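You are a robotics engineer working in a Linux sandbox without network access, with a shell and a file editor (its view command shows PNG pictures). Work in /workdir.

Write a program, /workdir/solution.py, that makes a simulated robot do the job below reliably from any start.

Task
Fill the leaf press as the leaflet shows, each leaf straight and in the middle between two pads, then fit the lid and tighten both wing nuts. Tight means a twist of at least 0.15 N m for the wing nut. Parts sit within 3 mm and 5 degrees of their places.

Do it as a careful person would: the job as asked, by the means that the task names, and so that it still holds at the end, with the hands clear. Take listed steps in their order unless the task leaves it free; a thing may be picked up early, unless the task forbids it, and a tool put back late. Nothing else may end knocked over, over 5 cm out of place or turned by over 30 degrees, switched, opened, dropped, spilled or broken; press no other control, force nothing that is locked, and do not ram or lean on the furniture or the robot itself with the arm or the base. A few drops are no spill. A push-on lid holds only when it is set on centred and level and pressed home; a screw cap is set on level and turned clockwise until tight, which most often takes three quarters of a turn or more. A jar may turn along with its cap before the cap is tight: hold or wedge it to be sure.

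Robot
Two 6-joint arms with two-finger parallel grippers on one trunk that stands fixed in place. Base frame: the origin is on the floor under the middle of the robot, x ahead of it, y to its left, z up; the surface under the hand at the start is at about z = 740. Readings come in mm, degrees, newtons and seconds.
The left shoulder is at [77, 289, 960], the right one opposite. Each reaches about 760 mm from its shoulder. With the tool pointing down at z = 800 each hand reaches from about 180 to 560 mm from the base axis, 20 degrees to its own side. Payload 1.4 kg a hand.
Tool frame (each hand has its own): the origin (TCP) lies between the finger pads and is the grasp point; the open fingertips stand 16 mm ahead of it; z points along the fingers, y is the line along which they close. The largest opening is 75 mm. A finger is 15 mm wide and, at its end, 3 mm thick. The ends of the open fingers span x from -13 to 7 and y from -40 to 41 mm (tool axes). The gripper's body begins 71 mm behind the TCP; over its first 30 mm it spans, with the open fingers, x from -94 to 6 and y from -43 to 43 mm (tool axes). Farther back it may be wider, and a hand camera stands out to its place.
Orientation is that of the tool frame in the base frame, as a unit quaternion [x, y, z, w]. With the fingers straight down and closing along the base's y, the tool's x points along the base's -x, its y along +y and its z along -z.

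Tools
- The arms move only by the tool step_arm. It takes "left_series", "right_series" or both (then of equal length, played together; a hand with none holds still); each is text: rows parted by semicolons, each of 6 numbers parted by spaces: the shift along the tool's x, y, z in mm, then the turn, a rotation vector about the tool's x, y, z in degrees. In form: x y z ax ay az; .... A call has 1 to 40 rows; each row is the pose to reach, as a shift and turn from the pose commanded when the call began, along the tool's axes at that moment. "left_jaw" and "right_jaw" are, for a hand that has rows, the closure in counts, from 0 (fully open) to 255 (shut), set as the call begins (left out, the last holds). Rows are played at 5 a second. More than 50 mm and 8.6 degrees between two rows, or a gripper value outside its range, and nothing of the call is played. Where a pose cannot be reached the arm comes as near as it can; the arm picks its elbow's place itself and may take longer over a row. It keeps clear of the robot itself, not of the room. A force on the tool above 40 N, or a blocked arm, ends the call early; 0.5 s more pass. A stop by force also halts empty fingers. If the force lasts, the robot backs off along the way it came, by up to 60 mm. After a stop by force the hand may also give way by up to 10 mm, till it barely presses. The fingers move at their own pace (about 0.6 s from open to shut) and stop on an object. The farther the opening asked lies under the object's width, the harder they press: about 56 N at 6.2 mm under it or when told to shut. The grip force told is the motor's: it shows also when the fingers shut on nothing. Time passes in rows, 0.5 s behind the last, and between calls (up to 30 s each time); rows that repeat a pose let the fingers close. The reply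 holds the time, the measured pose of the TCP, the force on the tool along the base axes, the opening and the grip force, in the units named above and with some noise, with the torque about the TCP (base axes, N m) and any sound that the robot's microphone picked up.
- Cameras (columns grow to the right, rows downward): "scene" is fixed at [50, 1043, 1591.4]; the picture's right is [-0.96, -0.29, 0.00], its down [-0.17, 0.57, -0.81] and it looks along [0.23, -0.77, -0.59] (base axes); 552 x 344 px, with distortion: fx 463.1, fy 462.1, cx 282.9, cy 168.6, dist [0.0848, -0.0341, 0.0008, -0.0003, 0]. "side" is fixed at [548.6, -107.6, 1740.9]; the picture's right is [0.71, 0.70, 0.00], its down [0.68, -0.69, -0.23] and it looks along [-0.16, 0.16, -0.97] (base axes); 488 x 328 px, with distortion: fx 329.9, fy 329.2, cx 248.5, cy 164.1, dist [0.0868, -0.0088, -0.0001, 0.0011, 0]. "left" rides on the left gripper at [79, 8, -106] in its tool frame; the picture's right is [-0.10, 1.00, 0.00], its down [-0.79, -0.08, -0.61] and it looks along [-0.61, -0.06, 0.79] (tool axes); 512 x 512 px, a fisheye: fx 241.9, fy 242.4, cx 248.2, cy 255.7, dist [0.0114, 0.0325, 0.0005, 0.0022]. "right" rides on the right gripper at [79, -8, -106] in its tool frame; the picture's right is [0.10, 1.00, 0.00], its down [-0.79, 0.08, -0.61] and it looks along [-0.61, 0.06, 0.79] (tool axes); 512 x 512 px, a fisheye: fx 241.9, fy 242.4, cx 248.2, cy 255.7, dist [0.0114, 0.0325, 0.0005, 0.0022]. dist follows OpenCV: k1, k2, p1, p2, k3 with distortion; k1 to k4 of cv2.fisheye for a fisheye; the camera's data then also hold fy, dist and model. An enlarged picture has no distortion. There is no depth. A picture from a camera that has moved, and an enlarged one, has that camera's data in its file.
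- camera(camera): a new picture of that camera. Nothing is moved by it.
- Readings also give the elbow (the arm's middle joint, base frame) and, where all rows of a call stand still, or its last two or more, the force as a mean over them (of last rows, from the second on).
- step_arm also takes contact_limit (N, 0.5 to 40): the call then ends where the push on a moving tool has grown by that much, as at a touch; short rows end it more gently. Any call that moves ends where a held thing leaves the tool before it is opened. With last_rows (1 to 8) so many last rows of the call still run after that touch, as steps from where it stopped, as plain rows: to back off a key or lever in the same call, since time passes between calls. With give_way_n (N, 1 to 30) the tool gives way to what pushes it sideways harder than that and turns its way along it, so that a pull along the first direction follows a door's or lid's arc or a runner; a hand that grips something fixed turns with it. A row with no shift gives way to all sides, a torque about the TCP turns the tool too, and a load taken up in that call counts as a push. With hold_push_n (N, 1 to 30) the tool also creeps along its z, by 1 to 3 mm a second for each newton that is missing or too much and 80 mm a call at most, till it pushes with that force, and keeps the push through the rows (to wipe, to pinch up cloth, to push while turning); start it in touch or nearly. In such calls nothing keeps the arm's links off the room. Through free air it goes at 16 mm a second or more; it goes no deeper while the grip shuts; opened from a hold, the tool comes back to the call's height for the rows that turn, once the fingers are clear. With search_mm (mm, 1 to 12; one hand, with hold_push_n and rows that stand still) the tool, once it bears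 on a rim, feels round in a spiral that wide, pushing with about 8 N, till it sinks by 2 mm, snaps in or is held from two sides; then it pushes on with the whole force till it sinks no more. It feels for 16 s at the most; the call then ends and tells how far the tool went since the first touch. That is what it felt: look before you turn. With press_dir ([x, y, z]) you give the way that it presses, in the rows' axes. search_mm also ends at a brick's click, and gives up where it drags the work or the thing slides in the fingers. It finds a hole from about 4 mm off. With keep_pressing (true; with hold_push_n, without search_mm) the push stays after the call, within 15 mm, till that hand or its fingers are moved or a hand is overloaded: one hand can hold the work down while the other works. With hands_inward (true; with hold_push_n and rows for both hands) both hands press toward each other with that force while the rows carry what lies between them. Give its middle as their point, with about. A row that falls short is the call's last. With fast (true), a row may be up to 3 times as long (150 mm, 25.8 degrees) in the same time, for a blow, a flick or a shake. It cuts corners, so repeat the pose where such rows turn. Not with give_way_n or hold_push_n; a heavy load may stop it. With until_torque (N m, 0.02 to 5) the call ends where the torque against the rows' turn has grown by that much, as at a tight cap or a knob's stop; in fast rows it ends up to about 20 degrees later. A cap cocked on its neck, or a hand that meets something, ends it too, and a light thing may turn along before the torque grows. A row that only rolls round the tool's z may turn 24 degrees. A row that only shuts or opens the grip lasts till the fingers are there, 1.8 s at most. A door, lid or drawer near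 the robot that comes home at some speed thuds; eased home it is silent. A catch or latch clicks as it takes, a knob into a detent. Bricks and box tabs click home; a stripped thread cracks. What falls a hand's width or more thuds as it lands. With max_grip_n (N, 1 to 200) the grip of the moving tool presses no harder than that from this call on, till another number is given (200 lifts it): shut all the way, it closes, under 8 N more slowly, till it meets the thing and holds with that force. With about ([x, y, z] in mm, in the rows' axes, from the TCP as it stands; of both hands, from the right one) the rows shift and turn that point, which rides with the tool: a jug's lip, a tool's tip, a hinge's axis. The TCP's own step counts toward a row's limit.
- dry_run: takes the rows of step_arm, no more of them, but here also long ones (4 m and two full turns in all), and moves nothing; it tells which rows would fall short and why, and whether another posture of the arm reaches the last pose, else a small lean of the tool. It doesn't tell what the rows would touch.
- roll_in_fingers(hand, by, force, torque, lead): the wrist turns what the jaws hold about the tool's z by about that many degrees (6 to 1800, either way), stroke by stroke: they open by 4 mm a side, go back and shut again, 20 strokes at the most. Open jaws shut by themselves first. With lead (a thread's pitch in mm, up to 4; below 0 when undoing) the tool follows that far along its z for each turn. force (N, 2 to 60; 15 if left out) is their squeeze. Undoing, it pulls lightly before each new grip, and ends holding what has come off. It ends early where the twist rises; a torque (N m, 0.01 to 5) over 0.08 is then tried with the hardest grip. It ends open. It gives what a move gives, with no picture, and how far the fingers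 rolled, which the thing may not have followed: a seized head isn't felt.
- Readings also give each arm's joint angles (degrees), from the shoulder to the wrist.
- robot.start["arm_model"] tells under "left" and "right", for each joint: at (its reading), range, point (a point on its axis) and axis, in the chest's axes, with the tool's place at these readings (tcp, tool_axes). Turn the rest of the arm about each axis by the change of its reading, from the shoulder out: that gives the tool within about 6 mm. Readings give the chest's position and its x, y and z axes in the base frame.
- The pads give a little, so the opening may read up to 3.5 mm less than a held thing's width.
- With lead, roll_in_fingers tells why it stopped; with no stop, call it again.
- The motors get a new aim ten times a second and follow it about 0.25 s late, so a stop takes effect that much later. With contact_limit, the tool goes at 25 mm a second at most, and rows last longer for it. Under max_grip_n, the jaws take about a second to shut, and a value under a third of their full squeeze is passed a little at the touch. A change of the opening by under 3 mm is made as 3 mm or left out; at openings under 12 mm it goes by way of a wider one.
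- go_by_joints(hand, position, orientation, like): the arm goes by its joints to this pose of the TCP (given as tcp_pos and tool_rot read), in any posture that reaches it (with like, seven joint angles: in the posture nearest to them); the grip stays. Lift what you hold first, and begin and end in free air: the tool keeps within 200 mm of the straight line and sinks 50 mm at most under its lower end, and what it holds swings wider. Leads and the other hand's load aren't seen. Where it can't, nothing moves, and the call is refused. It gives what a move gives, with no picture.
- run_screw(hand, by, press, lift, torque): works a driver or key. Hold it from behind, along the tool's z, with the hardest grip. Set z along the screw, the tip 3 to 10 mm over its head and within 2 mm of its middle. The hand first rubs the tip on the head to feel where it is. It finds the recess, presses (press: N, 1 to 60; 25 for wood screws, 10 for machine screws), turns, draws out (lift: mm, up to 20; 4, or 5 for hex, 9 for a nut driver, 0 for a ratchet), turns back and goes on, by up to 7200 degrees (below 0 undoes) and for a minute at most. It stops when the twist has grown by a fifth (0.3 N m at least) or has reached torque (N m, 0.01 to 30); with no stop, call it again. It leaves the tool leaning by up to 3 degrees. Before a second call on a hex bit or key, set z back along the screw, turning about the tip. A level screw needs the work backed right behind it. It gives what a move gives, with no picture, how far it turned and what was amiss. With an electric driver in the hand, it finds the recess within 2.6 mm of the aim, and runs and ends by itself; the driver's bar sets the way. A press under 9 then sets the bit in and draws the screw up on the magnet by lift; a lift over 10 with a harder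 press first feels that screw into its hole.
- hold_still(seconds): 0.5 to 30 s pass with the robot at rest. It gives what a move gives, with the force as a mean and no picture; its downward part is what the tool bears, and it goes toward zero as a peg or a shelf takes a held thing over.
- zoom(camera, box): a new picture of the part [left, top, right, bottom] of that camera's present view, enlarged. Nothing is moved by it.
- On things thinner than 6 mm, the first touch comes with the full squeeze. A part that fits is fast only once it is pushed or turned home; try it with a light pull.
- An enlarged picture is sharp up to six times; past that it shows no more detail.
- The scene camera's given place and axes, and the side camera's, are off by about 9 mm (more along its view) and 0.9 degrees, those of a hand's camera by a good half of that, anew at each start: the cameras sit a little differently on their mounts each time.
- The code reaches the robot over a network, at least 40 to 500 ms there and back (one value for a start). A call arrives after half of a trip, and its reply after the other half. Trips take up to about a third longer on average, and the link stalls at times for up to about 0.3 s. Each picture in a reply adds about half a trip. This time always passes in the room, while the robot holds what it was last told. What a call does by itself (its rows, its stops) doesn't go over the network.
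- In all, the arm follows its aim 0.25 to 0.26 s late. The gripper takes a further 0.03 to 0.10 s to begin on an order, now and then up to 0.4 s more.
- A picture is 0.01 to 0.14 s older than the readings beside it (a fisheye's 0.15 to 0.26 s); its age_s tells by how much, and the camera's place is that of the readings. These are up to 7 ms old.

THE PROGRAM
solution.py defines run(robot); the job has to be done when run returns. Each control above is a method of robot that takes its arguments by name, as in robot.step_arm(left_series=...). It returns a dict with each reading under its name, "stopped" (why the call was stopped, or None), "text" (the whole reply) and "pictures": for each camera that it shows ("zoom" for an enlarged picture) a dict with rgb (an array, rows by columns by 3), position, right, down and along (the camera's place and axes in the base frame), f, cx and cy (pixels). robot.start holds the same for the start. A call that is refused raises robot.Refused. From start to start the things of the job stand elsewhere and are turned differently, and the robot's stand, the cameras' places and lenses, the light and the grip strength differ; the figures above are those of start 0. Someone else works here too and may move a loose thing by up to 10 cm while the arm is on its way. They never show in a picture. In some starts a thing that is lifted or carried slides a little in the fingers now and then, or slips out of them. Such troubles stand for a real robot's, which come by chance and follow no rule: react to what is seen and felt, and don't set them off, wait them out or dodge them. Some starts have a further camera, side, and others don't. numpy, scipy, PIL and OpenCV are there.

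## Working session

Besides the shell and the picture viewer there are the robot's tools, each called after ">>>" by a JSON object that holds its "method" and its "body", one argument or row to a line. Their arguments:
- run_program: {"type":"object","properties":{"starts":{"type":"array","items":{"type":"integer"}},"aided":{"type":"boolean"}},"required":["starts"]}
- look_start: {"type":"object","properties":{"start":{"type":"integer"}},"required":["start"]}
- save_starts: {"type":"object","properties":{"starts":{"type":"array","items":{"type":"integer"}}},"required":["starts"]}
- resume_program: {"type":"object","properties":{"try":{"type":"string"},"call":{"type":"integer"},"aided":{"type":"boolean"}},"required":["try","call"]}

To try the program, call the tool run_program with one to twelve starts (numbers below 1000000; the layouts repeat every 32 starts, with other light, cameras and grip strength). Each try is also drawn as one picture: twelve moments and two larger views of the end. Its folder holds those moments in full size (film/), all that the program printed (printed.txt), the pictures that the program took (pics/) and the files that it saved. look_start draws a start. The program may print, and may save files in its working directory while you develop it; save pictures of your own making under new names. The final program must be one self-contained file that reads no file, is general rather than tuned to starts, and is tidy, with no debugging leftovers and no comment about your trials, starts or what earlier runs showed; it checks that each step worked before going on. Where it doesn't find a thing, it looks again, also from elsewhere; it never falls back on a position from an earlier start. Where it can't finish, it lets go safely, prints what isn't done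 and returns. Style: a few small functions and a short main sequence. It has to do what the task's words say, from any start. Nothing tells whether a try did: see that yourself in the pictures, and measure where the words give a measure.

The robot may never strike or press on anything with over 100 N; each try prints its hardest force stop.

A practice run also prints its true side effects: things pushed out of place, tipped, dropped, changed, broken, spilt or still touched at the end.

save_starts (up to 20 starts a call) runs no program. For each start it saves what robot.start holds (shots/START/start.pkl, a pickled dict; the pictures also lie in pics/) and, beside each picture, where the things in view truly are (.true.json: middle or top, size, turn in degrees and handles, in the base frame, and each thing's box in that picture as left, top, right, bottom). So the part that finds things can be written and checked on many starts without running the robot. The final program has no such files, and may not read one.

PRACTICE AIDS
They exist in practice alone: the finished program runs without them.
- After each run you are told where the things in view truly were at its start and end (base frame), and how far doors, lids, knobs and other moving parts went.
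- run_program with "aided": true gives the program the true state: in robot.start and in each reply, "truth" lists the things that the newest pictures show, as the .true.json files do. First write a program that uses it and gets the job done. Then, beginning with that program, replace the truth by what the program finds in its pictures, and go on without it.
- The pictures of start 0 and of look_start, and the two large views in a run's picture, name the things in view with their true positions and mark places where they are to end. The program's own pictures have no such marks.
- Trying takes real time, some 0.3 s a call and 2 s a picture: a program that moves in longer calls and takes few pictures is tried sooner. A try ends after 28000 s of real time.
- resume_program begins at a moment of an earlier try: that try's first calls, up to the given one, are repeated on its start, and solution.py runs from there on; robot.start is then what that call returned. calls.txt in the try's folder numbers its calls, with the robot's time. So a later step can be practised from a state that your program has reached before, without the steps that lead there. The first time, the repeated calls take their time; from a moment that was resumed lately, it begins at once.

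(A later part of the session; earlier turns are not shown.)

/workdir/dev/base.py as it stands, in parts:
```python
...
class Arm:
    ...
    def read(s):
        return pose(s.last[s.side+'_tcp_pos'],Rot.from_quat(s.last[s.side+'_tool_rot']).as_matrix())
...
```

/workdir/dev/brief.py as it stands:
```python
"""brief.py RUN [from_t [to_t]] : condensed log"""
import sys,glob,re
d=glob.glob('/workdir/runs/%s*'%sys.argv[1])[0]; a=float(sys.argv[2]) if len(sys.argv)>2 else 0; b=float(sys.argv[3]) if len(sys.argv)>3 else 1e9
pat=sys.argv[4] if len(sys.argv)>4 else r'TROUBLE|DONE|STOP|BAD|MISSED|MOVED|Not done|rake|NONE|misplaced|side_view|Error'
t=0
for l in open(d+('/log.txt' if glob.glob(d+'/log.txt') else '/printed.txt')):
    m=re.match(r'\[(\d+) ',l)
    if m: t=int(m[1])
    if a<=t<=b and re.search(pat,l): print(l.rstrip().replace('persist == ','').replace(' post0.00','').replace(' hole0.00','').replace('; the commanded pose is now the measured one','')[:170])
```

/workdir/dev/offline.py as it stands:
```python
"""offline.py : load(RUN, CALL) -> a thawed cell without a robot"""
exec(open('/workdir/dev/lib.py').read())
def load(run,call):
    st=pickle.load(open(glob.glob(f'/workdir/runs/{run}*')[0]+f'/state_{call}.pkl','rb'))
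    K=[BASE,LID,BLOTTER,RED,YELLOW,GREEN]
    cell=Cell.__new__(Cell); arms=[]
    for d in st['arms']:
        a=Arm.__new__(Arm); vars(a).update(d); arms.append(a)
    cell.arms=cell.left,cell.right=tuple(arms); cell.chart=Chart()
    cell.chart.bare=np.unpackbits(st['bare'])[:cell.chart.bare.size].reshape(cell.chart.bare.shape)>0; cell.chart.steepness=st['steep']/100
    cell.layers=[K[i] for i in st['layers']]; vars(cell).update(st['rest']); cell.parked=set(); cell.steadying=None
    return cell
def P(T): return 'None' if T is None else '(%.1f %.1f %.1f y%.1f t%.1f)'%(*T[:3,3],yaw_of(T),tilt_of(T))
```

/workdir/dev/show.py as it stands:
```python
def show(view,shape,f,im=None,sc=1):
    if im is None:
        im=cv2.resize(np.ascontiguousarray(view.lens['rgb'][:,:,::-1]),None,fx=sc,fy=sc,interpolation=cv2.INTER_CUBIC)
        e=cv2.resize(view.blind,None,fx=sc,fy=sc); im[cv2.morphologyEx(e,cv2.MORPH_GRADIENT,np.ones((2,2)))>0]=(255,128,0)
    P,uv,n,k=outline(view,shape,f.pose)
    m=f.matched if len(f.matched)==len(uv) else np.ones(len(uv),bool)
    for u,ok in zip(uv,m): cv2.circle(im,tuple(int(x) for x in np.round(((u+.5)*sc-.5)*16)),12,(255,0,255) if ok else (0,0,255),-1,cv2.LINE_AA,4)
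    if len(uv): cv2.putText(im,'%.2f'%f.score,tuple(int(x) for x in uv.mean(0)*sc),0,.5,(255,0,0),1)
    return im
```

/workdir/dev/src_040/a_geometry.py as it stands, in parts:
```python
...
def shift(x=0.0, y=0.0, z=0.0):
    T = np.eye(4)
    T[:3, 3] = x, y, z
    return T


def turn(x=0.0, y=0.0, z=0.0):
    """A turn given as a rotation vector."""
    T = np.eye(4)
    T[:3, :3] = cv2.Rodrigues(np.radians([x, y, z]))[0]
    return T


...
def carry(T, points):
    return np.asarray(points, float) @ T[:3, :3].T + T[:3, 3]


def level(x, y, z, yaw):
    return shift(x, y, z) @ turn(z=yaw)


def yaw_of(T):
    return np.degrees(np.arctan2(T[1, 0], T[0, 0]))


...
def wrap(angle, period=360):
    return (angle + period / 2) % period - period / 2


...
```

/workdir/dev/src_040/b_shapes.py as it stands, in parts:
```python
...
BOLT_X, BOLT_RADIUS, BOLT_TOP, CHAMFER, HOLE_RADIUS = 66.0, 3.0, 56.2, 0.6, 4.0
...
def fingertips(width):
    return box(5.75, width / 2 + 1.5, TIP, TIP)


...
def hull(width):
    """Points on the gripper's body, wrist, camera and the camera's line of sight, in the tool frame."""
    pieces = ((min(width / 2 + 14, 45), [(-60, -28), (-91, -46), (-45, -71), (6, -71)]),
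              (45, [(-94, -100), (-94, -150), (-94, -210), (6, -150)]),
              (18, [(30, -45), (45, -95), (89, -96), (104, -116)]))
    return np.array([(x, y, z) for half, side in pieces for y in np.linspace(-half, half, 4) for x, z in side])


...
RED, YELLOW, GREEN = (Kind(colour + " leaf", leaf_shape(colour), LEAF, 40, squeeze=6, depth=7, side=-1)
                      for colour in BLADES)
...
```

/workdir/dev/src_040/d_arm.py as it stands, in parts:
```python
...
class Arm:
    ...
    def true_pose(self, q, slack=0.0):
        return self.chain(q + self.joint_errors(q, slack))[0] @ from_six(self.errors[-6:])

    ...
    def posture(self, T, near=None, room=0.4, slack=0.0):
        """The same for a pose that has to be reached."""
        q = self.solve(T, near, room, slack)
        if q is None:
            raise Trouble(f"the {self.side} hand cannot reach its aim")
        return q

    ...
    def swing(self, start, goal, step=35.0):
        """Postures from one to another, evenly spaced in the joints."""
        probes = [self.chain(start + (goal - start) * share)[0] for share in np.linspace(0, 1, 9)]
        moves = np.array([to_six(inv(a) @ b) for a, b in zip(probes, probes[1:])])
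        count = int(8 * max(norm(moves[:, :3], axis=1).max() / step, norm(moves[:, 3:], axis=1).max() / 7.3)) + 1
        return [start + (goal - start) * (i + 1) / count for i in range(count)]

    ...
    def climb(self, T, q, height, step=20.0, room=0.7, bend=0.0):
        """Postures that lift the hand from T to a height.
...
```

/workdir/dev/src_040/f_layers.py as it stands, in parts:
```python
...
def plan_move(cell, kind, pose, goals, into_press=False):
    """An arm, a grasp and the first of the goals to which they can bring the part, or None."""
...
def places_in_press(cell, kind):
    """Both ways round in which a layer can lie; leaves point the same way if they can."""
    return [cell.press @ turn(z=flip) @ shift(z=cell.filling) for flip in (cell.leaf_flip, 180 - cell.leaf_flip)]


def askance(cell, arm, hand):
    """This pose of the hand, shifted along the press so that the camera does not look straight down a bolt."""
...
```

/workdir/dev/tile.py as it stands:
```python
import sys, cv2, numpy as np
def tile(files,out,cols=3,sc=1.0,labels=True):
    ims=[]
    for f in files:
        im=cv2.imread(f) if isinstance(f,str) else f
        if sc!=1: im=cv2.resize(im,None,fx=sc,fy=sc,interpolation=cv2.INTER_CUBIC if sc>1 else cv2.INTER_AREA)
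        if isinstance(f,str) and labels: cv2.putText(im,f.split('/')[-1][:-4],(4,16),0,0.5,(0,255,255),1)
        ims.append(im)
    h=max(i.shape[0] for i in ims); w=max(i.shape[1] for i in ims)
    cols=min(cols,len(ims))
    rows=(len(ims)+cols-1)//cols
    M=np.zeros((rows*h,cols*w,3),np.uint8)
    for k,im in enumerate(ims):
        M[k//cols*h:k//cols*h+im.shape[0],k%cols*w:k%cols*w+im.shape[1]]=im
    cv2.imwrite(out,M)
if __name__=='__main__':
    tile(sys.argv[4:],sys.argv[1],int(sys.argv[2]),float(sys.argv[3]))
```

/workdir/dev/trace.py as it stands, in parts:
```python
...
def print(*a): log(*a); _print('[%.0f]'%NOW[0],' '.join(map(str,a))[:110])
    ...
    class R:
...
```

```bash
cd /workdir; python dev/brief.py 040_start81 271 460 '.' ; echo; python dev/brief.py 040_start81 659 760 '.'; echo; python dev/brief.py 040_start60 366 530 '.'
```

```text
[271 p57] sight_press left (368.9 12.8 743.4 y90.3 t0.0) top(367.9 13.3 745.7 y90.3 t0.1) s0.99 bolts 0.99 tip0.97 off[-0.   0.9  1.4 -0.1]
[271 p57] lies_right pad OK [ 0.44  0.97 -9.64  0.06 -0.08 -0.07] s0.99 r0.07
[271 p57] DONE add_layer pad call 150 cpu 21
[280 p59] sight right red leaf (450.0 -144.0 748.0 y102.0 t0.0) -> (447.2 -131.6 750.5 y-78.5 t0.0) s0.96 r0.17
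[280 p59] plan_move red leaf (447.2 -131.6 750.5 y-78.5 t0.0) right at6 tilt0 -> (368.9 12.8 759.9 y90.3 t0.0)
[286 p60] sight right red leaf (447.2 -131.6 750.5 y-78.5 t0.0) -> (446.3 -130.5 753.3 y-78.4 t0.0) s0.97 r0.15
[296 p60] pick red leaf w38.1
[297 p61] measure_load [-0.7  -1.16  1.03 -0.23 -0.08 -0.38] w38.1 s0.96 r0.15
[305 p62] sight_press right (367.4 14.1 742.4 y90.6 t0.0) top(366.5 13.5 744.4 y90.6 t0.3) s0.99 bolts 0.96 tip0.97 off[-0.3  0.8  1.6 -0. ]
[305 p62] measure_load [ 0.3   0.27 -0.79  0.66  0.03 -5.  ] w38.1 s0.97 r0.15
[308 p63] sight_press right (367.9 14.1 742.5 y90.5 t0.0) top(366.9 13.2 744.6 y90.5 t0.4) s0.99 bolts 0.99 tip0.95 off[-0.4  1.   1.4  0. ]
[308 p63] measure_load [ 0.45  0.02 -0.72 -0.41 -0.12 -0.03] w38.1 s0.94 r0.18
[316 p64] sight_press right (367.1 14.1 740.1 y90.3 t0.0) top(366.4 14.0 744.5 y90.7 t0.4) s0.99 bolts 0.92 tip0.83 off[-0.9  0.7  6.1  0.3]
[316 p64] measure_load [-0.24  0.01  0.34  0.49  0.46 -0.03] w38.1 s0.95 r0.16
[324 p65] sight_press right (366.9 13.9 741.0 y90.4 t0.0) top(366.0 13.5 744.9 y90.5 t0.2) s0.98 bolts 0.98 tip0.95 off[-0.9  1.   4.7  0.1]
[324 p65] measure_load [-0.11 -0.05  0.22 -0.48 -0.09 -0.02] w38.1 s0.94 r0.17
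[332 p66] sight_press right (367.2 13.2 741.6 y90.4 t0.0) top(366.3 12.8 745.2 y90.5 t0.3) s0.98 bolts 0.97 tip0.86 off[-0.6  1.   4.   0.1]
[332 p66] measure_load [ 0.15  0.08 -0.35  0.4  -0.09  0.05] w38.1 s0.95 r0.17
[340 p67] sight_press right (366.6 13.9 740.8 y90.4 t0.0) top(365.6 13.6 745.5 y90.5 t0.0) s1.00 bolts 0.97 tip0.92 off[-0.7  1.1  5.4  0.1]
[340 p67] measure_load [ 0.   -0.04  0.1  -0.49  0.04 -0.06] w38.1 s0.95 r0.16
[347 p68] sight_press right (366.9 13.1 741.5 y90.4 t0.0) top(365.9 12.5 745.4 y90.5 t0.4) s0.99 bolts 0.97 tip0.95 off[-0.8  1.1  4.1  0.1]
[347 p68] measure_load [ 0.13  0.06 -0.28  0.33 -0.13  0.05] w38.1 s0.95 r0.16
[355 p69] sight_press right (366.7 13.2 740.9 y90.4 t0.0) top(365.6 12.6 745.5 y90.6 t0.2) s0.99 bolts 0.96 tip0.92 off[-0.8  1.1  5.1  0.1]
[355 p69] measure_load [-0.27 -0.08  0.57 -0.18  0.3  -0.03] w38.1 s0.94 r0.16
[363 p70] sight_press right (367.4 12.5 741.7 y90.2 t0.0) top(366.1 11.8 745.8 y90.3 t0.4) s0.98 bolts 0.97 tip0.97 off[-0.7  1.3  4.2  0.1]
[363 p70] measure_load [ 0.13  0.08 -0.4   0.48 -0.16  0.  ] w38.1 s0.95 r0.17
[370 p71] sight_press right (366.4 13.0 740.7 y90.3 t0.0) top(365.3 12.3 746.0 y90.4 t0.1) s1.00 bolts 0.93 tip0.89 off[-1.1  1.1  5.9  0.1]
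[370 p71] measure_load [ 0.04 -0.05  0.01 -0.54 -0.2  -0.03] w38.1 s0.96 r0.16
[378 p71] TROUBLE in lay_leaf : the red leaf cannot be brought over the middle of the press
[378 p71] Trying again, because the red leaf cannot be brought over the middle of the press.
[397 p71] put_back right w54.2 hint(444.8 -132.6 752.0 y101.8 t0.0)
[404 p72] sight right red leaf (444.8 -132.6 752.0 y101.8 t0.0) -> (444.1 -125.5 751.9 y-83.8 t0.0) s0.95 r0.18
[404 p72] plan_move red leaf (444.1 -125.5 751.9 y-83.8 t0.0) right at6 tilt0 -> (366.4 13.0 757.2 y90.3 t0.0)
[409 p73] sight right red leaf (444.1 -125.5 751.9 y-83.8 t0.0) -> (443.9 -125.8 753.8 y-84.1 t0.0) s0.96 r0.15
[420 p73] pick red leaf w38.1
[421 p74] measure_load [-1.22 -0.64  2.93 -1.97 -0.13 -0.13] w38.1 s0.96 r0.16
[428 p75] sight_press right (366.9 12.3 743.3 y90.4 t0.0) top(365.6 11.8 745.7 y90.6 t0.4) s1.00 bolts 0.96 tip1.00 off[-0.6  1.3  1.9  0.1]
[428 p75] measure_load [ 0.91 -0.23 -2.34 -9.07 -0.63 -1.87] w37.4 s0.95 r0.19
[432 p76] sight_press right (367.1 12.6 743.3 y90.4 t0.0) top(367.0 12.0 748.3 y90.8 t1.7) s0.98 bolts 1.00 tip0.97 off[-1.   0.6  3.1  0.3]
[432 p76] measure_load [ 0.32  0.13 -0.63  0.18  0.26  0.05] w37.4 s0.93 r0.21
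[440 p77] sight_press right (367.3 12.7 742.8 y90.5 t0.0) top(366.9 11.8 746.8 y90.8 t1.6) s0.99 bolts 1.00 tip0.97 off[-0.9  0.5  3.1  0.3]
[440 p77] measure_load [-0.07 -0.11  0.3  -0.76 -0.    0.03] w37.4 s0.93 r0.21
[447 p78] sight_press right (367.4 12.7 742.6 y90.4 t0.0) top(367.1 11.5 746.5 y90.8 t1.9) s0.98 bolts 1.00 tip0.97 off[-0.9  0.5  3.1  0.3]
[447 p78] measure_load [-0.1   0.02 -0.01 -0.29 -0.15 -0.06] w37.4 s0.94 r0.22
[447 p78] lay_leaf before release [ 0.5 -0.2 12.6 -0.3 -0.1  0.1]
[452 p79] sight_press right (369.5 13.2 742.3 y90.3 t0.0) top(369.2 11.9 745.0 y90.4 t1.2) s0.99 bolts 0.99 tip0.97 off[-1.2  0.3  2.3  0.1]
[452 p79] lies_right red leaf OK [ 0.11 -0.16  0.03  0.42  0.05  0.12] s0.93 r0.20
[452 p79] DONE add_layer red leaf call 240 cpu 31

[659 p114] sight_press right (367.7 10.1 742.3 y90.1 t0.0) top(366.7 9.0 744.2 y90.4 t0.2) s0.99 bolts 0.98 tip0.94 off[-1.   1.1  1.8  0.3]
[659 p114] lies_right green leaf OK [-0.51  0.09 -0.2   0.1   0.    0.06] s0.99 r0.11
[659 p114] DONE add_layer green leaf call 351 cpu 45
[666 p116] sight left pad (636.0 470.0 748.0 y0.0 t0.0) -> None s0.54 r0.51
[674 p119] sight left pad (282.0 260.0 748.0 y90.0 t0.0) -> None s0.55 r0.48
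[691 p124] sight right pad (274.0 70.0 748.0 y90.0 t0.0) -> None s0.65 r0.40
[703 p128] sight left pad (364.0 18.0 775.0 y90.0 t0.0) -> None s0.97 r0.07 hole0.75
[703 p129] sight left pad (282.0 260.0 775.0 y90.0 t0.0) -> None s0.75 r0.28
[707 p131] sight left pad (374.0 16.0 775.0 y90.0 t0.0) -> None s0.94 r0.10 hole0.58
[714 p133] sight right pad (364.0 2.0 775.0 y90.0 t0.0) -> None s0.96 r0.07 hole0.71
[720 p136] sight right pad (274.0 30.0 775.0 y90.0 t0.0) -> None s0.65 r0.40
[733 p140] sight left pad (282.0 272.0 748.0 y90.0 t0.0) -> None s0.47 r0.53
[750 p145] sight right pad (274.0 62.0 748.0 y90.0 t0.0) -> None s0.65 r0.40
[750 p145] TROUBLE in fetch : no loose pad is to be seen
[750 p145] Trying again, because no loose pad is to be seen.

[366 p74] sight_press left (325.0 89.6 742.7 y88.8 t0.0) top(325.3 89.1 744.7 y89.1 t0.2) s0.99 bolts 0.98 tip0.97 off[-0.6 -0.4  1.6  0.2]
[366 p74] lies_right pad OK [   0.43    0.32  -16.52   -0.37   -0.08 -179.77] s0.99 r0.09
[366 p74] DONE add_layer pad call 202 cpu 23
[374 p76] sight right yellow leaf (528.0 -50.0 748.0 y90.0 t0.0) -> (520.5 -47.3 756.8 y-87.5 t0.0) s0.93 r0.17
[374 p76] plan_move yellow leaf (520.5 -47.3 756.8 y-87.5 t0.0) right at7 tilt-20 -> (325.0 89.6 765.7 y-91.2 t0.0)
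[379 p77] sight right yellow leaf (520.5 -47.3 756.8 y-87.5 t0.0) -> (530.8 -40.9 755.1 y-86.4 t0.0) s0.96 r0.15
[389 p77] pick yellow leaf w39.0
[391 p78] measure_load [-2.47 -0.96  1.04 -1.21  0.16 -1.9 ] w39.0 s1.00 r0.09
[398 p78] travel right off [5.6 6.2 1.1] q[ 51.  44.  82.  45.  78. -35.]
[398 p79] sight_press right MISSED top(316.6 91.0 755.4 y63.8 t2.7) s0.28
[402 p80] sight_press right MISSED top(304.0 79.8 743.0 y61.4 t2.4) s0.19
[412 p82] sight_press left (298.6 82.5 742.0 y53.2 t0.0) top(299.7 83.6 744.4 y52.3 t0.4) s0.98 bolts 0.88 tip0.56 off[ 1.5 -0.1  2.1 -0.9]
[422 p83] sight_press right (293.8 83.5 742.8 y53.2 t0.0) top(294.6 84.0 744.5 y52.3 t0.2) s0.99 bolts 0.91 tip0.89 off[ 1.2  0.   1.1 -0.8]
[425 p84] sight_press right (295.6 83.4 741.4 y52.2 t0.0) top(295.5 84.1 743.9 y52.2 t0.1) s1.00 bolts 1.00 tip1.00 off[-0.5  0.4  4.4  0.1]
[425 p84] measure_load [-1.6   0.1   1.08 -3.4  25.5   1.21] w39.0 s0.95 r0.16
[425 p84] TROUBLE in lay_leaf : the right hand cannot reach its aim
[425 p84] Trying again, because the right hand cannot reach its aim.
[441 p84] put_back right w55.0 hint(529.8 -39.6 752.0 y-86.4 t0.0)
[452 p85] sight right yellow leaf (529.8 -39.6 752.0 y-86.4 t0.0) -> (519.3 -44.4 755.2 y-89.3 t0.0) s0.94 r0.17
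[452 p85] plan_move yellow leaf (519.3 -44.4 755.2 y-89.3 t0.0) right at7 tilt-20 -> (295.6 83.4 764.4 y-127.8 t0.0)
[456 p86] sight right yellow leaf (519.3 -44.4 755.2 y-89.3 t0.0) -> (524.1 -41.3 753.5 y-88.3 t0.0) s0.96 r0.14
[466 p86] pick yellow leaf w38.6
[468 p87] measure_load [ 2.17  2.72  0.49 -1.14  0.25 -0.57] w38.6 s0.97 r0.12
[475 p88] sight_press right MISSED top(287.1 96.5 744.5 y48.6 t0.3) s0.21
[478 p89] sight_press right MISSED top(289.8 92.6 735.1 y39.8 t4.7) s0.88 bolts 0.33 tip0.00 off[ 0.1  1.1 -6.2 -0.5]
[487 p91] sight_press left (289.5 78.5 742.0 y38.1 t0.0) top(289.8 79.8 744.7 y38.5 t0.3) s0.98 bolts 0.82 tip0.67 off[1.  0.9 2.6 0.5]
[498 p92] sight_press right (285.1 79.0 742.8 y37.8 t0.0) top(285.1 79.5 744.1 y38.4 t0.1) s0.99 bolts 0.98 tip0.94 off[0.7 0.7 0.6 0.6]
[501 p93] sight_press right (285.2 79.6 742.2 y38.5 t0.0) top(285.7 80.1 744.1 y38.4 t0.1) s1.00 bolts 1.00 tip1.00 off[ 0.9  0.2  1.3 -0.1]
[501 p93] measure_load [-1.22 -0.07  0.27  0.08 13.92 -0.39] w38.6 s0.98 r0.10
[504 p94] sight_press right (284.7 79.8 742.5 y38.0 t0.0) top(284.7 80.5 744.1 y38.5 t0.1) s0.90 bolts 0.92 tip0.94 off[0.6 0.7 1.2 0.5]
[504 p94] measure_load [ 0.23 -0.01 -0.12 -0.13  0.08 -0.09] w38.6 s0.96 r0.10
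[512 p95] sight_press right (285.3 80.1 742.6 y37.9 t0.0) top(285.1 80.6 744.1 y38.5 t0.2) s0.92 bolts 0.92 tip0.97 off[0.4 0.7 1.  0.5]
[512 p95] measure_load [ 0.07 -0.02  0.15  0.64 -0.15  0.07] w38.6 s1.00 r0.08
[520 p96] sight_press right (285.0 80.1 742.4 y38.0 t0.0) top(284.9 80.8 743.6 y38.5 t0.1) s0.91 bolts 0.92 tip0.97 off[0.4 0.7 1.1 0.6]
[520 p96] measure_load [-0.11 -0.01 -0.18 -0.34  0.22 -0.09] w38.6 s0.98 r0.09
[520 p96] lay_leaf before release [-0.5 -0.2  9.1 -0.3  0.4 -0.1]
[523 p97] sight_press right (285.2 79.5 742.8 y38.1 t0.0) top(285.2 80.5 744.2 y38.5 t0.1) s0.99 bolts 0.87 tip1.00 off[0.7 0.5 0.9 0.4]
[523 p97] lies_right yellow leaf OK [-0.62 -0.01  0.18 -0.04  0.36 -0.2 ] s0.99 r0.11
[523 p97] DONE add_layer yellow leaf call 289 cpu 33
```

```bash
cd /workdir; python dev/brief.py 040_start60 675 960 '.' ; echo; python dev/brief.py 040_start105 940 1000 '.'; python dev/brief.py 040_start105 1300 1340 '.';  python dev/brief.py 040_start105 1595 1640 '.'; echo; python dev/brief.py 040_start104 1000 1160 '.'
```

```text
[675 p124] sight_press left (285.6 79.1 742.3 y37.7 t0.0) top(285.5 79.3 743.7 y37.5 t0.4) s0.98 bolts 0.76 tip1.00 off[ 0.1  0.2  1.1 -0.2]
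[675 p124] lies_right pad OK [ -0.09  -0.2  -30.17  -0.67   0.05 179.81] s0.98 r0.07
[675 p124] DONE add_layer pad call 370 cpu 44
[682 p126] sight right lid (616.0 -34.0 748.0 y96.0 t0.0) -> (612.9 -36.2 752.0 y93.2 t0.0) s1.00 r0.04 hole1.00
[682 p126] plan_move lid (612.9 -36.2 752.0 y93.2 t0.0) NONE
[682 p126] plan_move lid (612.9 -36.2 752.0 y93.2 t0.0) NONE
[694 p127] sight right lid (612.9 -36.2 752.0 y93.2 t0.0) -> (614.4 -36.7 752.5 y93.4 t0.0) s1.00 r0.08 hole1.00
[706 p127] rake lid (612.9 -36.2 752.0 y93.2 t0.0) -> (598.4 -37.6 752.5 y93.4 t0.0)
[710 p128] sight right lid (598.4 -37.6 752.5 y93.4 t0.0) -> (592.9 -33.9 753.0 y68.9 t0.0) s1.00 r0.05 hole1.00
[710 p128] plan_move lid (592.9 -33.9 753.0 y68.9 t0.0) NONE
[710 p128] plan_move lid (592.9 -33.9 753.0 y68.9 t0.0) right at-10 tilt38 -> (450.0 -180.0 740.0 y0.0 t0.0)
[716 p129] sight right lid (592.9 -33.9 753.0 y68.9 t0.0) -> (596.0 -34.0 752.9 y68.7 t0.0) s1.00 r0.06 hole0.96
[724 p129] pick lid w55.4
[725 p130] measure_load [ 1.42 -0.85  0.24 -0.09 -0.02 -0.  ] w55.4 s0.96 r0.12 hole0.92
[731 p130] note right STOP stopped in row 15 (right hand): the force on the tool passed its limit at 40 N (the readings are from after the stop); the commanded pose is no
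[731 p130] TROUBLE in travel : the right arm was stopped: stopped in row 15 (right hand): the force on the tool passed its limit at 40 N (the readings are from after the 
[731 p130] Trying again, because the right arm was stopped: stopped in row 15 (right hand): the force on the tool passed its limit at 40 N (the readings are from after th
[749 p130] put_back right w71.4 hint(596.8 -32.9 752.0 y-111.1 t0.0)
[761 p130] travel right off [5.2 0.6 9.3] q[23. 57. 45. 61. 89. -0.]
[761 p131] sight right lid (596.8 -32.9 752.0 y-111.1 t0.0) -> (593.8 -33.7 753.6 y-111.1 t0.0) s1.00 r0.05 hole1.00
[761 p131] plan_move lid (593.8 -33.7 753.6 y-111.1 t0.0) NONE
[761 p131] plan_move lid (593.8 -33.7 753.6 y-111.1 t0.0) right at10 tilt-38 -> (450.0 -180.0 740.0 y180.0 t0.0)
[768 p131] travel right off [-2.7  2.4 -7.2] q[ 18.  65.  48.  48.  62. -41.]
[768 p132] sight right lid (593.8 -33.7 753.6 y-111.1 t0.0) -> (597.0 -33.2 752.9 y-111.2 t0.0) s0.99 r0.06 hole0.88
[779 p132] pick lid w55.8
[780 p133] measure_load [-0.59 -0.38  0.89  0.    0.01 -0.  ] w55.8 s0.94 r0.14 hole0.83
[786 p133] note right STOP stopped in row 15 (right hand): the force on the tool passed its limit at 40 N (the readings are from after the stop); the commanded pose is no
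[786 p133] TROUBLE in travel : the right arm was stopped: stopped in row 15 (right hand): the force on the tool passed its limit at 40 N (the readings are from after the 
[786 p133] Trying again, because the right arm was stopped: stopped in row 15 (right hand): the force on the tool passed its limit at 40 N (the readings are from after th
[802 p133] put_back right w71.8 hint(597.3 -32.0 752.0 y-111.4 t0.0)
[812 p133] travel right off [ 5.5  1.7 10.4] q[23. 58. 43. 62. 89. -0.]
[812 p134] sight right lid (597.3 -32.0 752.0 y-111.4 t0.0) -> (595.9 -31.7 753.6 y-110.9 t0.0) s1.00 r0.05 hole1.00
[812 p134] plan_move lid (595.9 -31.7 753.6 y-110.9 t0.0) NONE
[812 p134] plan_move lid (595.9 -31.7 753.6 y-110.9 t0.0) right at10 tilt-38 -> (450.0 -180.0 740.0 y180.0 t0.0)
[821 p135] sight right lid (595.9 -31.7 753.6 y-110.9 t0.0) -> (601.4 -29.9 753.4 y-110.9 t0.0) s1.00 r0.05 hole1.00
[832 p135] pick lid w55.8
[835 p136] measure_load [-1.27 -0.23  1.27 -0.2   0.3   0.05] w55.8 s0.97 r0.11 hole0.88
[840 p136] note right STOP stopped in row 15 (right hand): the force on the tool passed its limit at 40 N (the readings are from after the stop); the commanded pose is no
[840 p136] TROUBLE in travel : the right arm was stopped: stopped in row 15 (right hand): the force on the tool passed its limit at 40 N (the readings are from after the 
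[840 p136] Trying again, because the right arm was stopped: stopped in row 15 (right hand): the force on the tool passed its limit at 40 N (the readings are from after th
[850 p136] note right STOP stopped in row 15 (right hand): the arm was blocked
[850 p136] TROUBLE in travel : the right arm was stopped: stopped in row 15 (right hand): the arm was blocked
[860 p136] put_back right w71.8 hint(601.0 -28.8 752.0 y-111.2 t0.0)
[867 p137] sight right lid (601.0 -28.8 752.0 y-111.2 t0.0) -> (606.4 -24.2 764.1 y-111.6 t0.0) s0.95 r0.10 hole1.00
[867 p137] plan_move lid (606.4 -24.2 764.1 y-111.6 t0.0) NONE
[867 p137] plan_move lid (606.4 -24.2 764.1 y-111.6 t0.0) right at20 tilt-38 -> (450.0 120.0 740.0 y-90.0 t0.0)
[879 p138] sight right lid (606.4 -24.2 764.1 y-111.6 t0.0) -> (604.5 -27.4 754.1 y-111.8 t0.0) s0.99 r0.06 hole0.92
[887 p138] pick lid w55.4
[889 p139] measure_load [ 3.72  0.43  0.47  0.26 -0.04  0.02] w55.4 s0.96 r0.10 hole0.88
[910 p140] sight left lid (450.0 120.0 740.0 y-90.0 t0.0) -> (457.1 123.7 740.3 y-90.1 t0.0) s1.00 r0.07 hole1.00
[910 p140] plan_move lid (457.1 123.7 740.3 y-90.1 t0.0) left at0 tilt0 -> (285.6 79.1 778.3 y-142.3 t0.0)
[916 p141] sight_press left (285.6 78.7 742.1 y37.6 t0.0) top(285.3 78.7 743.2 y37.6 t0.5) s0.99 bolts 0.81 tip0.95 off[-0.2  0.1  1.  -0. ]
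[920 p142] sight left lid (457.1 123.7 740.3 y-90.1 t0.0) -> (454.7 124.7 739.1 y-90.1 t0.0) s1.00 r0.08 hole0.96
[928 p142] pick lid w55.4
[930 p143] measure_load [-0.34  0.5  -0.1  -0.24  0.02  0.09] w55.4 s1.00 r0.05 hole1.00
[934 p144] sight_press left (288.2 78.9 742.2 y37.5 t0.0) top(287.5 79.1 743.2 y37.5 t0.4) s0.97 bolts 0.82 tip0.95 off[-0.4  0.5  0.8  0. ]
[934 p144] side_view_error [-2.2  1.4 -0.1  0.1]
[937 p145] measure_load [-0.42 -0.09 -0.03  0.04 -0.13  0.04] w55.4 s0.99 r0.08 hole0.92
[952 p146] measure_load [0.01 0.04 0.   0.01 0.   0.01] w55.4 s0.99 r0.09 hole0.96
[956 p147] sight_press left (285.8 79.5 742.0 y37.2 t0.0) top(285.9 78.2 742.8 y37.4 t0.5) s0.98 bolts 0.65 tip1.00 off[-0.4 -1.1  0.4  0.2]
[956 p147] lies_right lid OK [ 0.74  0.74  0.79  0.11 -0.66  0.21] s0.99 r0.07
[956 p147] DONE add_layer lid call 517 cpu 65

[957 p164] sight_press left (292.7 123.9 742.0 y66.2 t0.0) top(292.7 125.5 743.9 y66.1 t0.7) s0.98 bolts 0.60 tip1.00 off[ 1.1  0.3  1.2 -0.1]
[957 p164] plan_move press base (292.7 123.9 742.0 y66.2 t0.0) left at0 tilt0 -> (290.0 120.0 742.0 y70.0 t0.0)
[965 p165] sight_press left (290.7 126.7 742.0 y65.5 t0.0) top(291.0 125.9 742.2 y65.5 t1.0) s0.97 bolts 0.00 tip0.00 off[-0.6 -0.6  0.2  0. ]
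[973 p165] pick press base w55.9
[979 p165] travel left off [0.2 0.4 8.9] q[ 29.  21. 131.  32.  92.  94.]
[980 p165] note left STOP stopped in row 5 (left hand): the force on the tool passed its limit at 45 N (the readings are from after the stop); the commanded pose is now t
[988 p166] sight_press left (293.4 121.5 742.0 y68.4 t0.0) top(292.6 122.4 744.1 y68.5 t2.1) s0.99 bolts 0.38 tip1.00 off[0.4 0.9 1.8 0.1]
[991 p168] sight_nut left [249.15 -13.08] -> None
[991 p169] sight_nut left [361.25 -66.5 ] -> None
[991 p170] sight_nut left [380.36 422.79] -> None
[991 p171] sight_nut left [ 482.19 -463.48] -> None
[991 p172] sight_nut left [543.79 111.47] -> (533.8 126.9 743.5 y107.7 t0.6)
[1304 p192] turn_about left -181 yaw-118 F[ 1.  -1.2 -0.5] M[0.05 0.08 0.08] w13.7
[1305 p192] stroke left turns 5.03 (317.3 186.5 792.9 y62.2 t0.0)
[1307 p192] DONE tighten  call 651 cpu 119
[1311 p193] fit_stack left (289.4 125.5 740.7 y67.8 t2.4) s1.00
[1311 p193] TROUBLE in steady : the left hand cannot reach its aim
[1331 p194] sight_press right (295.0 120.1 742.0 y69.1 t0.0) top(293.1 121.8 742.5 y69.1 t3.0) s0.96
[1331 p195] sight_upright_nut right (269.9 61.1 797.3 y41.1 t0.0) off [-1.6  2.7  1.1] s1.00
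[1331 p195] check_nut right -66.0 OK
[1331 p195] Trying again, because the left hand cannot reach its aim.
[1595 p211] DONE tighten  call 762 cpu 128
[1600 p212] fit_stack right (288.7 123.1 741.8 y67.7 t1.2) s0.79
[1615 p212] TROUBLE in steady : the left hand cannot reach its aim
[1629 p213] sight_press left (291.1 122.9 742.0 y68.1 t0.0) top(291.7 123.3 745.9 y68.1 t1.0) s0.96
[1629 p214] sight_upright_nut left (316.2 184.1 793.8 y88.7 t0.0) off [ 0.5 -0.1  2.7] s0.98
[1629 p214] check_nut left 66.0 OK
[1629 p214] Trying again, because the left hand cannot reach its aim.

[1003 p145] sight_press left (378.8 -2.4 741.9 y91.2 t0.0) top(381.1 -1.2 743.3 y89.1 t1.0) s0.99 bolts 0.83 tip0.83 off[ 1.1 -2.3  1.6 -2. ]
[1003 p146] measure_load [-0.02 -0.04  0.05 -0.11 -0.33  0.06] w13.9 s1.00 r0.07
[1003 p146] fit_tip [0. 0. 0.]
[1019 p146] land left from 822.8 got 816.3 lateral [1.7 0.9] F[ 1.1 -1.1  0.5]
[1032 p146] land left from 819.8 got 816.3 lateral [-0.1  0. ] F[-1.4  0.5 -0.5]
[1044 p146] land left from 819.8 got 816.4 lateral [ 0.1 -0.6] F[ 1.5 -1.4  0.1]
[1057 p146] land left from 819.8 got 816.4 lateral [-0.1  0.5] F[ 0.7 -1.  -0.3]
[1069 p146] land left from 819.8 got 816.4 lateral [1.3 0.6] F[-0.2  0.1  0.7]
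[1082 p146] land left from 819.8 got 816.4 lateral [ 0.6 -0.6] F[-1.3  0.3 -1. ]
[1095 p146] land left from 819.8 got 816.3 lateral [ 0.2 -0.9] F[ 0.4  0.6 -0.2]
[1107 p146] land left from 819.8 got 816.3 lateral [ 0.3 -0.6] F[-2.3  1.7 -0.5]
[1120 p146] land left from 819.8 got 816.5 lateral [ 0.7 -0.2] F[-0.5  1.  -0.5]
[1120 p146] seat_nut left False at [ 1.1 -0.1 -1.9]
[1126 p146] turn_about left -184 yaw-129 F[1.  0.  3.4] M[ 0.    0.02 -0.01] w13.9
[1131 p147] sight_press left (380.9 -3.1 742.0 y89.3 t0.0) top(382.9 -3.8 743.3 y89.3 t2.6) s1.00 bolts 0.35 tip0.36 off[-1.6 -1.6  1.8 -0.3]
[1131 p148] TROUBLE in sight_upright_nut : a wing nut is not on its bolt
[1139 p149] sight_press left (382.4 -3.5 742.0 y89.0 t0.0) top(382.5 -3.8 743.3 y89.0 t0.5) s0.97 bolts 0.00 tip0.00 off[-0.4 -0.1  1.3  0. ]
[1139 p150] TROUBLE in sight_upright_nut : a wing nut is not on its bolt
[1147 p151] sight_press left (382.9 -4.4 742.0 y89.0 t0.0) top(382.2 -3.3 743.5 y88.9 t0.1) s1.00 bolts 0.57 tip1.00 off[ 1.1  0.6  1.4 -0.1]
[1147 p152] TROUBLE in sight_upright_nut : a wing nut is not on its bolt
[1147 p152] TROUBLE in check_nut : a wing nut did not stay on its bolt
[1147 p152] Trying again, because a wing nut did not stay on its bolt.
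[1158 p154] sight_nut left [348.72 117.11] -> (352.3 110.0 756.2 y-158.3 t116.3)
```

```bash
cd /workdir; head -c 1500 runs/040_start60/calls.txt; awk '$0 ~ /^ *(21[0-9]|22[0-2]) /' runs/040_start60/calls.txt | cut -c1-400; ls runs/040_start60/pics | sed -n 150,175p; cat runs/040_start60/printed.txt | tail -30
```

```text
1 1.6 s step_arm
2 3.5 s step_arm
3 3.7 s zoom
4 5.5 s step_arm
5 5.7 s zoom
6 9.9 s step_arm
7 13.2 s step_arm
8 13.4 s zoom
9 15.4 s step_arm
10 15.6 s zoom
11 19.7 s step_arm
12 23.0 s step_arm
13 23.2 s camera
14 24.1 s zoom
15 26.1 s step_arm
16 26.4 s zoom
17 29.8 s step_arm
18 30.0 s zoom
19 34.8 s step_arm
20 35.0 s zoom
21 37.6 s step_arm
22 37.8 s zoom
23 41.0 s step_arm
24 46.0 s step_arm
25 46.2 s zoom
26 50.2 s step_arm
27 50.3 s zoom
28 53.9 s step_arm
29 54.1 s zoom
30 55.9 s step_arm
31 57.1 s step_arm
32 57.3 s zoom
33 62.4 s step_arm
34 64.2 s step_arm
35 64.5 s camera
36 66.5 s step_arm
37 66.7 s camera
38 69.5 s step_arm
39 69.7 s camera
40 71.7 s step_arm
41 71.9 s camera
42 75.5 s step_arm
43 78.4 s step_arm
44 78.6 s camera
45 80.8 s step_arm
46 81.0 s camera
47 83.4 s step_arm
48 84.7 s step_arm
49 84.9 s camera
50 87.1 s step_arm
51 89.0 s step_arm
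52 89.2 s camera
53 91.2 s step_arm
54 91.4 s camera
55 94.2 s step_arm
56 94.4 s camera
57 96.6 s step_arm
58 96.8 s camera
59 100.4 s step_arm
60 103.3 s step_arm
61 103.4 s camera
62 105.7 s step_arm
63 105.9 s camera
64 108.3 s step_arm
65 109.6 s step_arm
66 110.7 s step_arm
67 110.8 s camera
68 113.0 s step_arm
69 116.3 s step_arm
70 116.5 s zoom
71 122.9 s step_arm
72 123.1 s zoom
73 126.3 s step_arm
74 128.5 s step_arm
75 129.6 s step_arm
76 131.5 s step_arm
77 133.0 s step_arm
78 134.5 s step_arm
79 136.4 s step_arm
80 137.4 s step_arm
81 140.1 s step_arm
82 140.3 s zoom
83 141.9 s step_arm
84 142.210 382.6 s step_arm
211 385.1 s step_arm
212 389.4 s step_arm
213 390.8 s step_arm
214 391.0 s zoom
215 392.2 s step_arm
216 394.7 s step_arm
217 396.0 s step_arm
218 397.2 s step_arm
219 398.5 s step_arm
220 398.7 s zoom
221 400.1 s step_arm
222 401.8 s step_arm
225_zoom.png
227_zoom.json
227_zoom.png
235_zoom.json
235_zoom.png
238_zoom.json
238_zoom.png
242_right.json
242_right.png
243_zoom.json
243_zoom.png
246_zoom.json
246_zoom.png
251_zoom.json
251_zoom.png
258_zoom.json
258_zoom.png
261_zoom.json
261_zoom.png
265_left.json
265_left.png
266_zoom.json
266_zoom.png
270_zoom.json
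270_zoom.png
273_zoom.json
[425] Trying again, because the right hand cannot reach its aim.
[731] Trying again, because the right arm was stopped: stopped in row 15 (right hand): the force on the tool passed 
[786] Trying again, because the right arm was stopped: stopped in row 15 (right hand): the force on the tool passed 
[840] Trying again, because the right arm was stopped: stopped in row 15 (right hand): the force on the tool passed 
```

View /workdir/runs/040_start60/film.png

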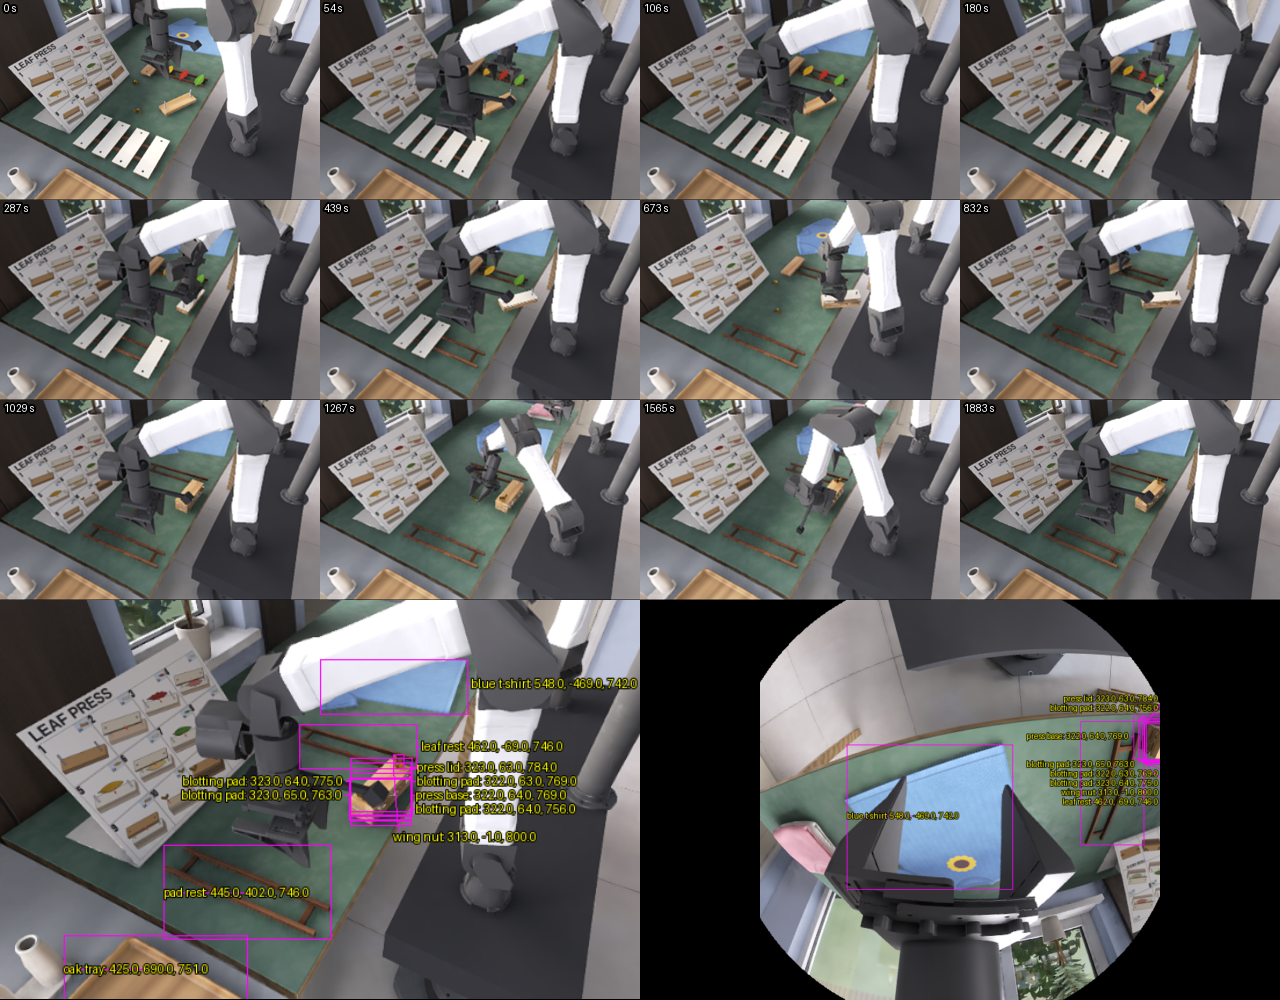

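```bash
cd /workdir; cat dev/lib.py | head -30; cat > /tmp/t1.py <<'E'
exec(open('/workdir/dev/offline.py').read())
cell=load('040_start60',202)
arm=cell.right
pose=level(530.8,-40.9,755.1,-86.4)
kind=YELLOW
cell.misses=0
plan=plan_move(cell,kind,level(520.5,-47.3,756.8,-87.5),places_in_press(cell,kind),into_press=True)
a,grasp,goal=plan
print(a.side,P(grasp),P(goal))
hand=pose@grasp
q=arm.posture(hand); print(q)
arm.q=q
held=inv(grasp)
ps=arm.climb(hand,q,hand[2,3]+28,step=8.)
arm.q=ps[-1]
flip=abs(round(wrap(yaw_of(goal)-yaw_of(cell.press))))
place=cell.press@turn(z=flip)@shift(z=cell.filling)
high=place@shift(z=BOLT_TOP+12-cell.filling)@inv(held)
T=askance(cell,arm,high); height=high[2,3]+12
print('high',P(high),'T',P(T))
goalq=arm.posture(T)
rise,drop=arm.climb(arm.pose,arm.q,height,bend=35),arm.climb(T,goalq,height,bend=35)
path=rise+arm.swing(rise[-1],(drop or [goalq])[-1])+drop[-2::-1]+[goalq]
for q in path:
    H=arm.true_pose(q); R=inv(cell.press)@H
    hl=carry(R,hull(39)); tips=carry(R,fingertips(39)); lf=carry(R@held,kind.shape.points)
    print(q.round(),'tcp',R[:3,3].round(),'hull low',hl[hl[:,2].argmin()].round(),'tips',tips[:,2].min().round(),'leaf',lf[:,2].min().round())
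E
python /tmp/t1.py
```

```text
import glob,pickle,sys,os,json
for f in sorted(glob.glob('/workdir/src/[a-y]_*.py')): exec(compile(open(f).read(),f,'exec'))
sys.path.insert(0,'/workdir/dev')
from tile import tile
class Fake:
    def __init__(s,i): s.start=pickle.load(open(f'/workdir/shots/{i}/start.pkl','rb'))
def truth(i):
    T={}
    for f in glob.glob(f'/workdir/shots/{i}/pics/*.true.json'):
        for t in json.load(open(f))['things']: T[(t['name'],tuple(t['centre']))]=t
    return list(T.values())
exec(open('/workdir/dev/show.py').read())
right (7.5 -0.0 10.0 y-0.0 t160.0) (325.0 89.6 765.7 y-91.2 t0.0)
[ 23.26960328  71.45510706  41.63633735  66.73860682  70.30492124
 -65.77342221]
high (324.8 82.1 820.9 y-91.2 t160.0) T (324.8 82.1 820.9 y-91.2 t160.0)
[ 23.  69.  35.  76.  70. -66.] tcp [-133. -209.   70.] hull low [-175. -230.  102.] tips 53.0 leaf 62.0
[ 23.  67.  35.  78.  70. -66.] tcp [-135. -204.   90.] hull low [-180. -190.  122.] tips 73.0 leaf 82.0
[ 27.  63.  42.  73.  71. -61.] tcp [-108. -182.   91.] hull low [-150. -203.  124.] tips 74.0 leaf 83.0
[ 31.  60.  48.  69.  72. -56.] tcp [ -84. -157.   92.] hull low [-126. -177.  125.] tips 75.0 leaf 84.0
[ 35.  56.  55.  65.  73. -52.] tcp [ -62. -129.   93.] hull low [-104. -149.  125.] tips 76.0 leaf 84.0
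[ 39.  53.  62.  61.  74. -47.] tcp [-43. -99.  93.] hull low [-87. -82. 125.] tips 76.0 leaf 84.0
[ 43.  49.  68.  57.  75. -42.] tcp [-28. -67.  92.] hull low [-71. -50. 125.] tips 75.0 leaf 84.0
[ 47.  46.  75.  52.  76. -38.] tcp [-16. -34.  91.] hull low [-59. -16. 124.] tips 74.0 leaf 83.0
[ 50.  43.  81.  48.  78. -33.] tcp [-7. -0. 90.] hull low [-51.  18. 122.] tips 73.0 leaf 82.0
[ 50.  44.  82.  46.  78. -33.] tcp [-7.  0. 78.] hull low [-51.  18. 110.] tips 61.0 leaf 70.0
```

```bash
cd /workdir; python - <<'E'
from PIL import Image
import glob
fs=['214','220','223','227','235','238']
ims=[Image.open(glob.glob(f'runs/040_start60/pics/{f}_*.png')[0]).convert('RGB') for f in fs if glob.glob(f'runs/040_start60/pics/{f}_*.png')]
W=Image.new('RGB',(1500,1000))
for i,im in enumerate(ims):
    im.thumbnail((500,500)); W.paste(im,(500*(i%3),500*(i//3)))
W.save('view/t.png')
E
```

```text
(no output)
```

View /workdir/view/t.png

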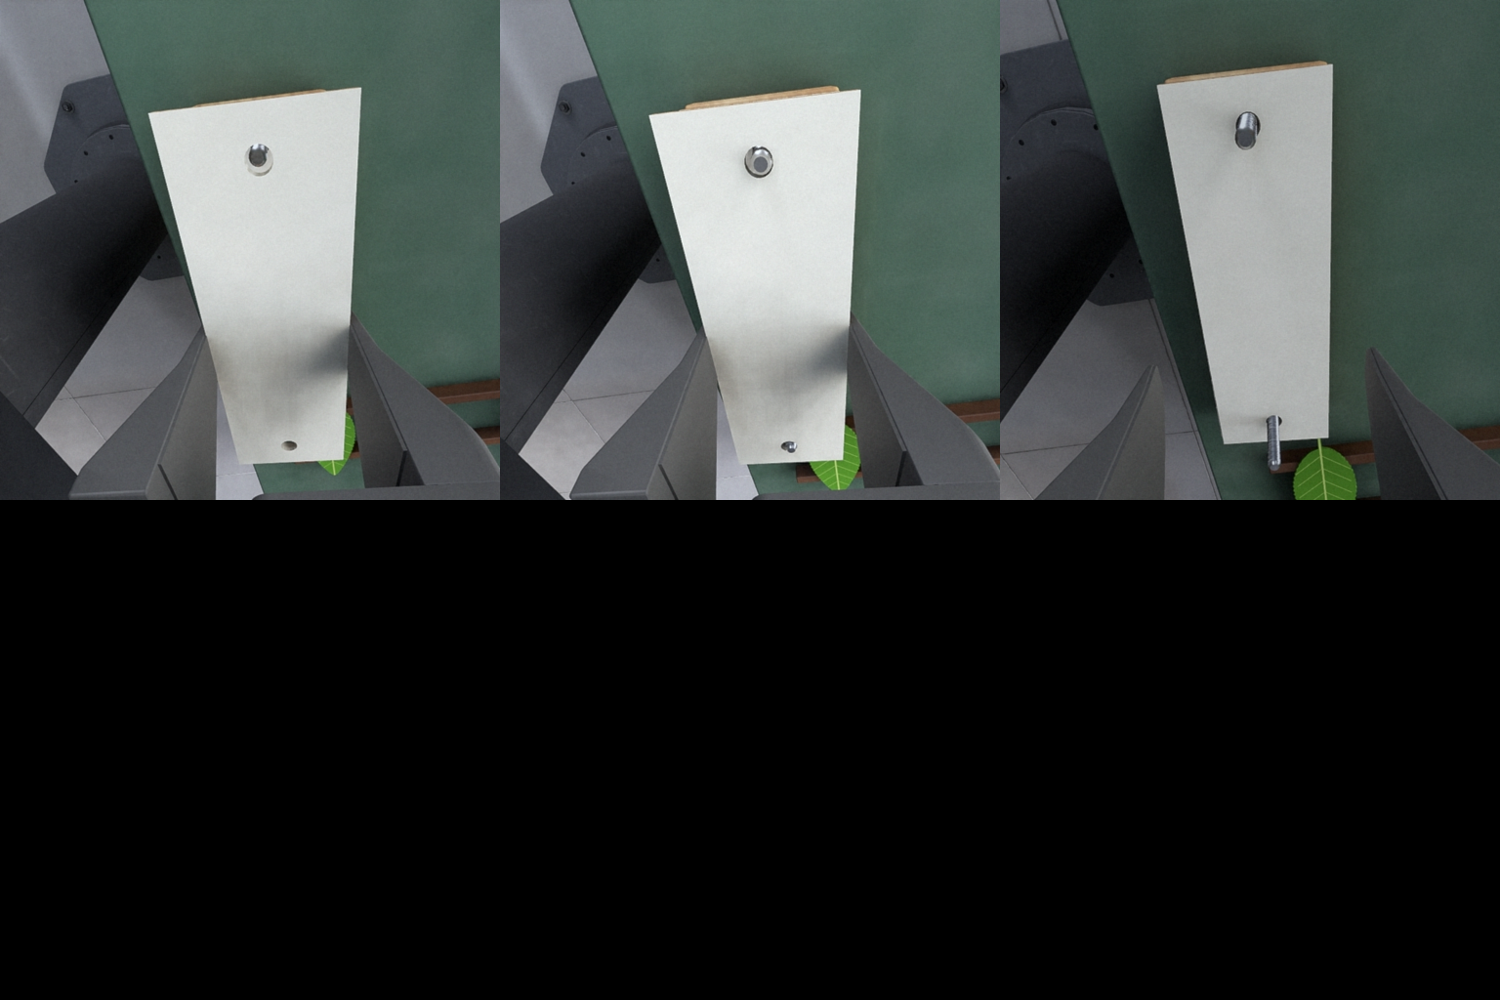

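```bash
cd /workdir; python dev/fits.py 040_start60 77 78 79 80 84 87 88 93; sed -n 208,232p runs/040_start60/calls.txt; ls runs/040_start60/film
```

```text
208 378.7 s step_arm
209 378.9 s zoom
210 382.6 s step_arm
211 385.1 s step_arm
212 389.4 s step_arm
213 390.8 s step_arm
214 391.0 s zoom
215 392.2 s step_arm
216 394.7 s step_arm
217 396.0 s step_arm
218 397.2 s step_arm
219 398.5 s step_arm
220 398.7 s zoom
221 400.1 s step_arm
222 401.8 s step_arm
223 402.0 s zoom
224 403.6 s step_arm
225 408.5 s step_arm
226 411.6 s step_arm
227 411.7 s camera
228 412.8 s zoom
229 416.4 s step_arm
230 421.7 s step_arm
231 421.9 s zoom
232 423.1 s step_arm
00_0s.png
01_54s.png
02_106s.png
03_180s.png
04_287s.png
05_439s.png
06_673s.png
07_832s.png
08_1029s.png
09_1267s.png
10_1565s.png
11_1883s.png
```

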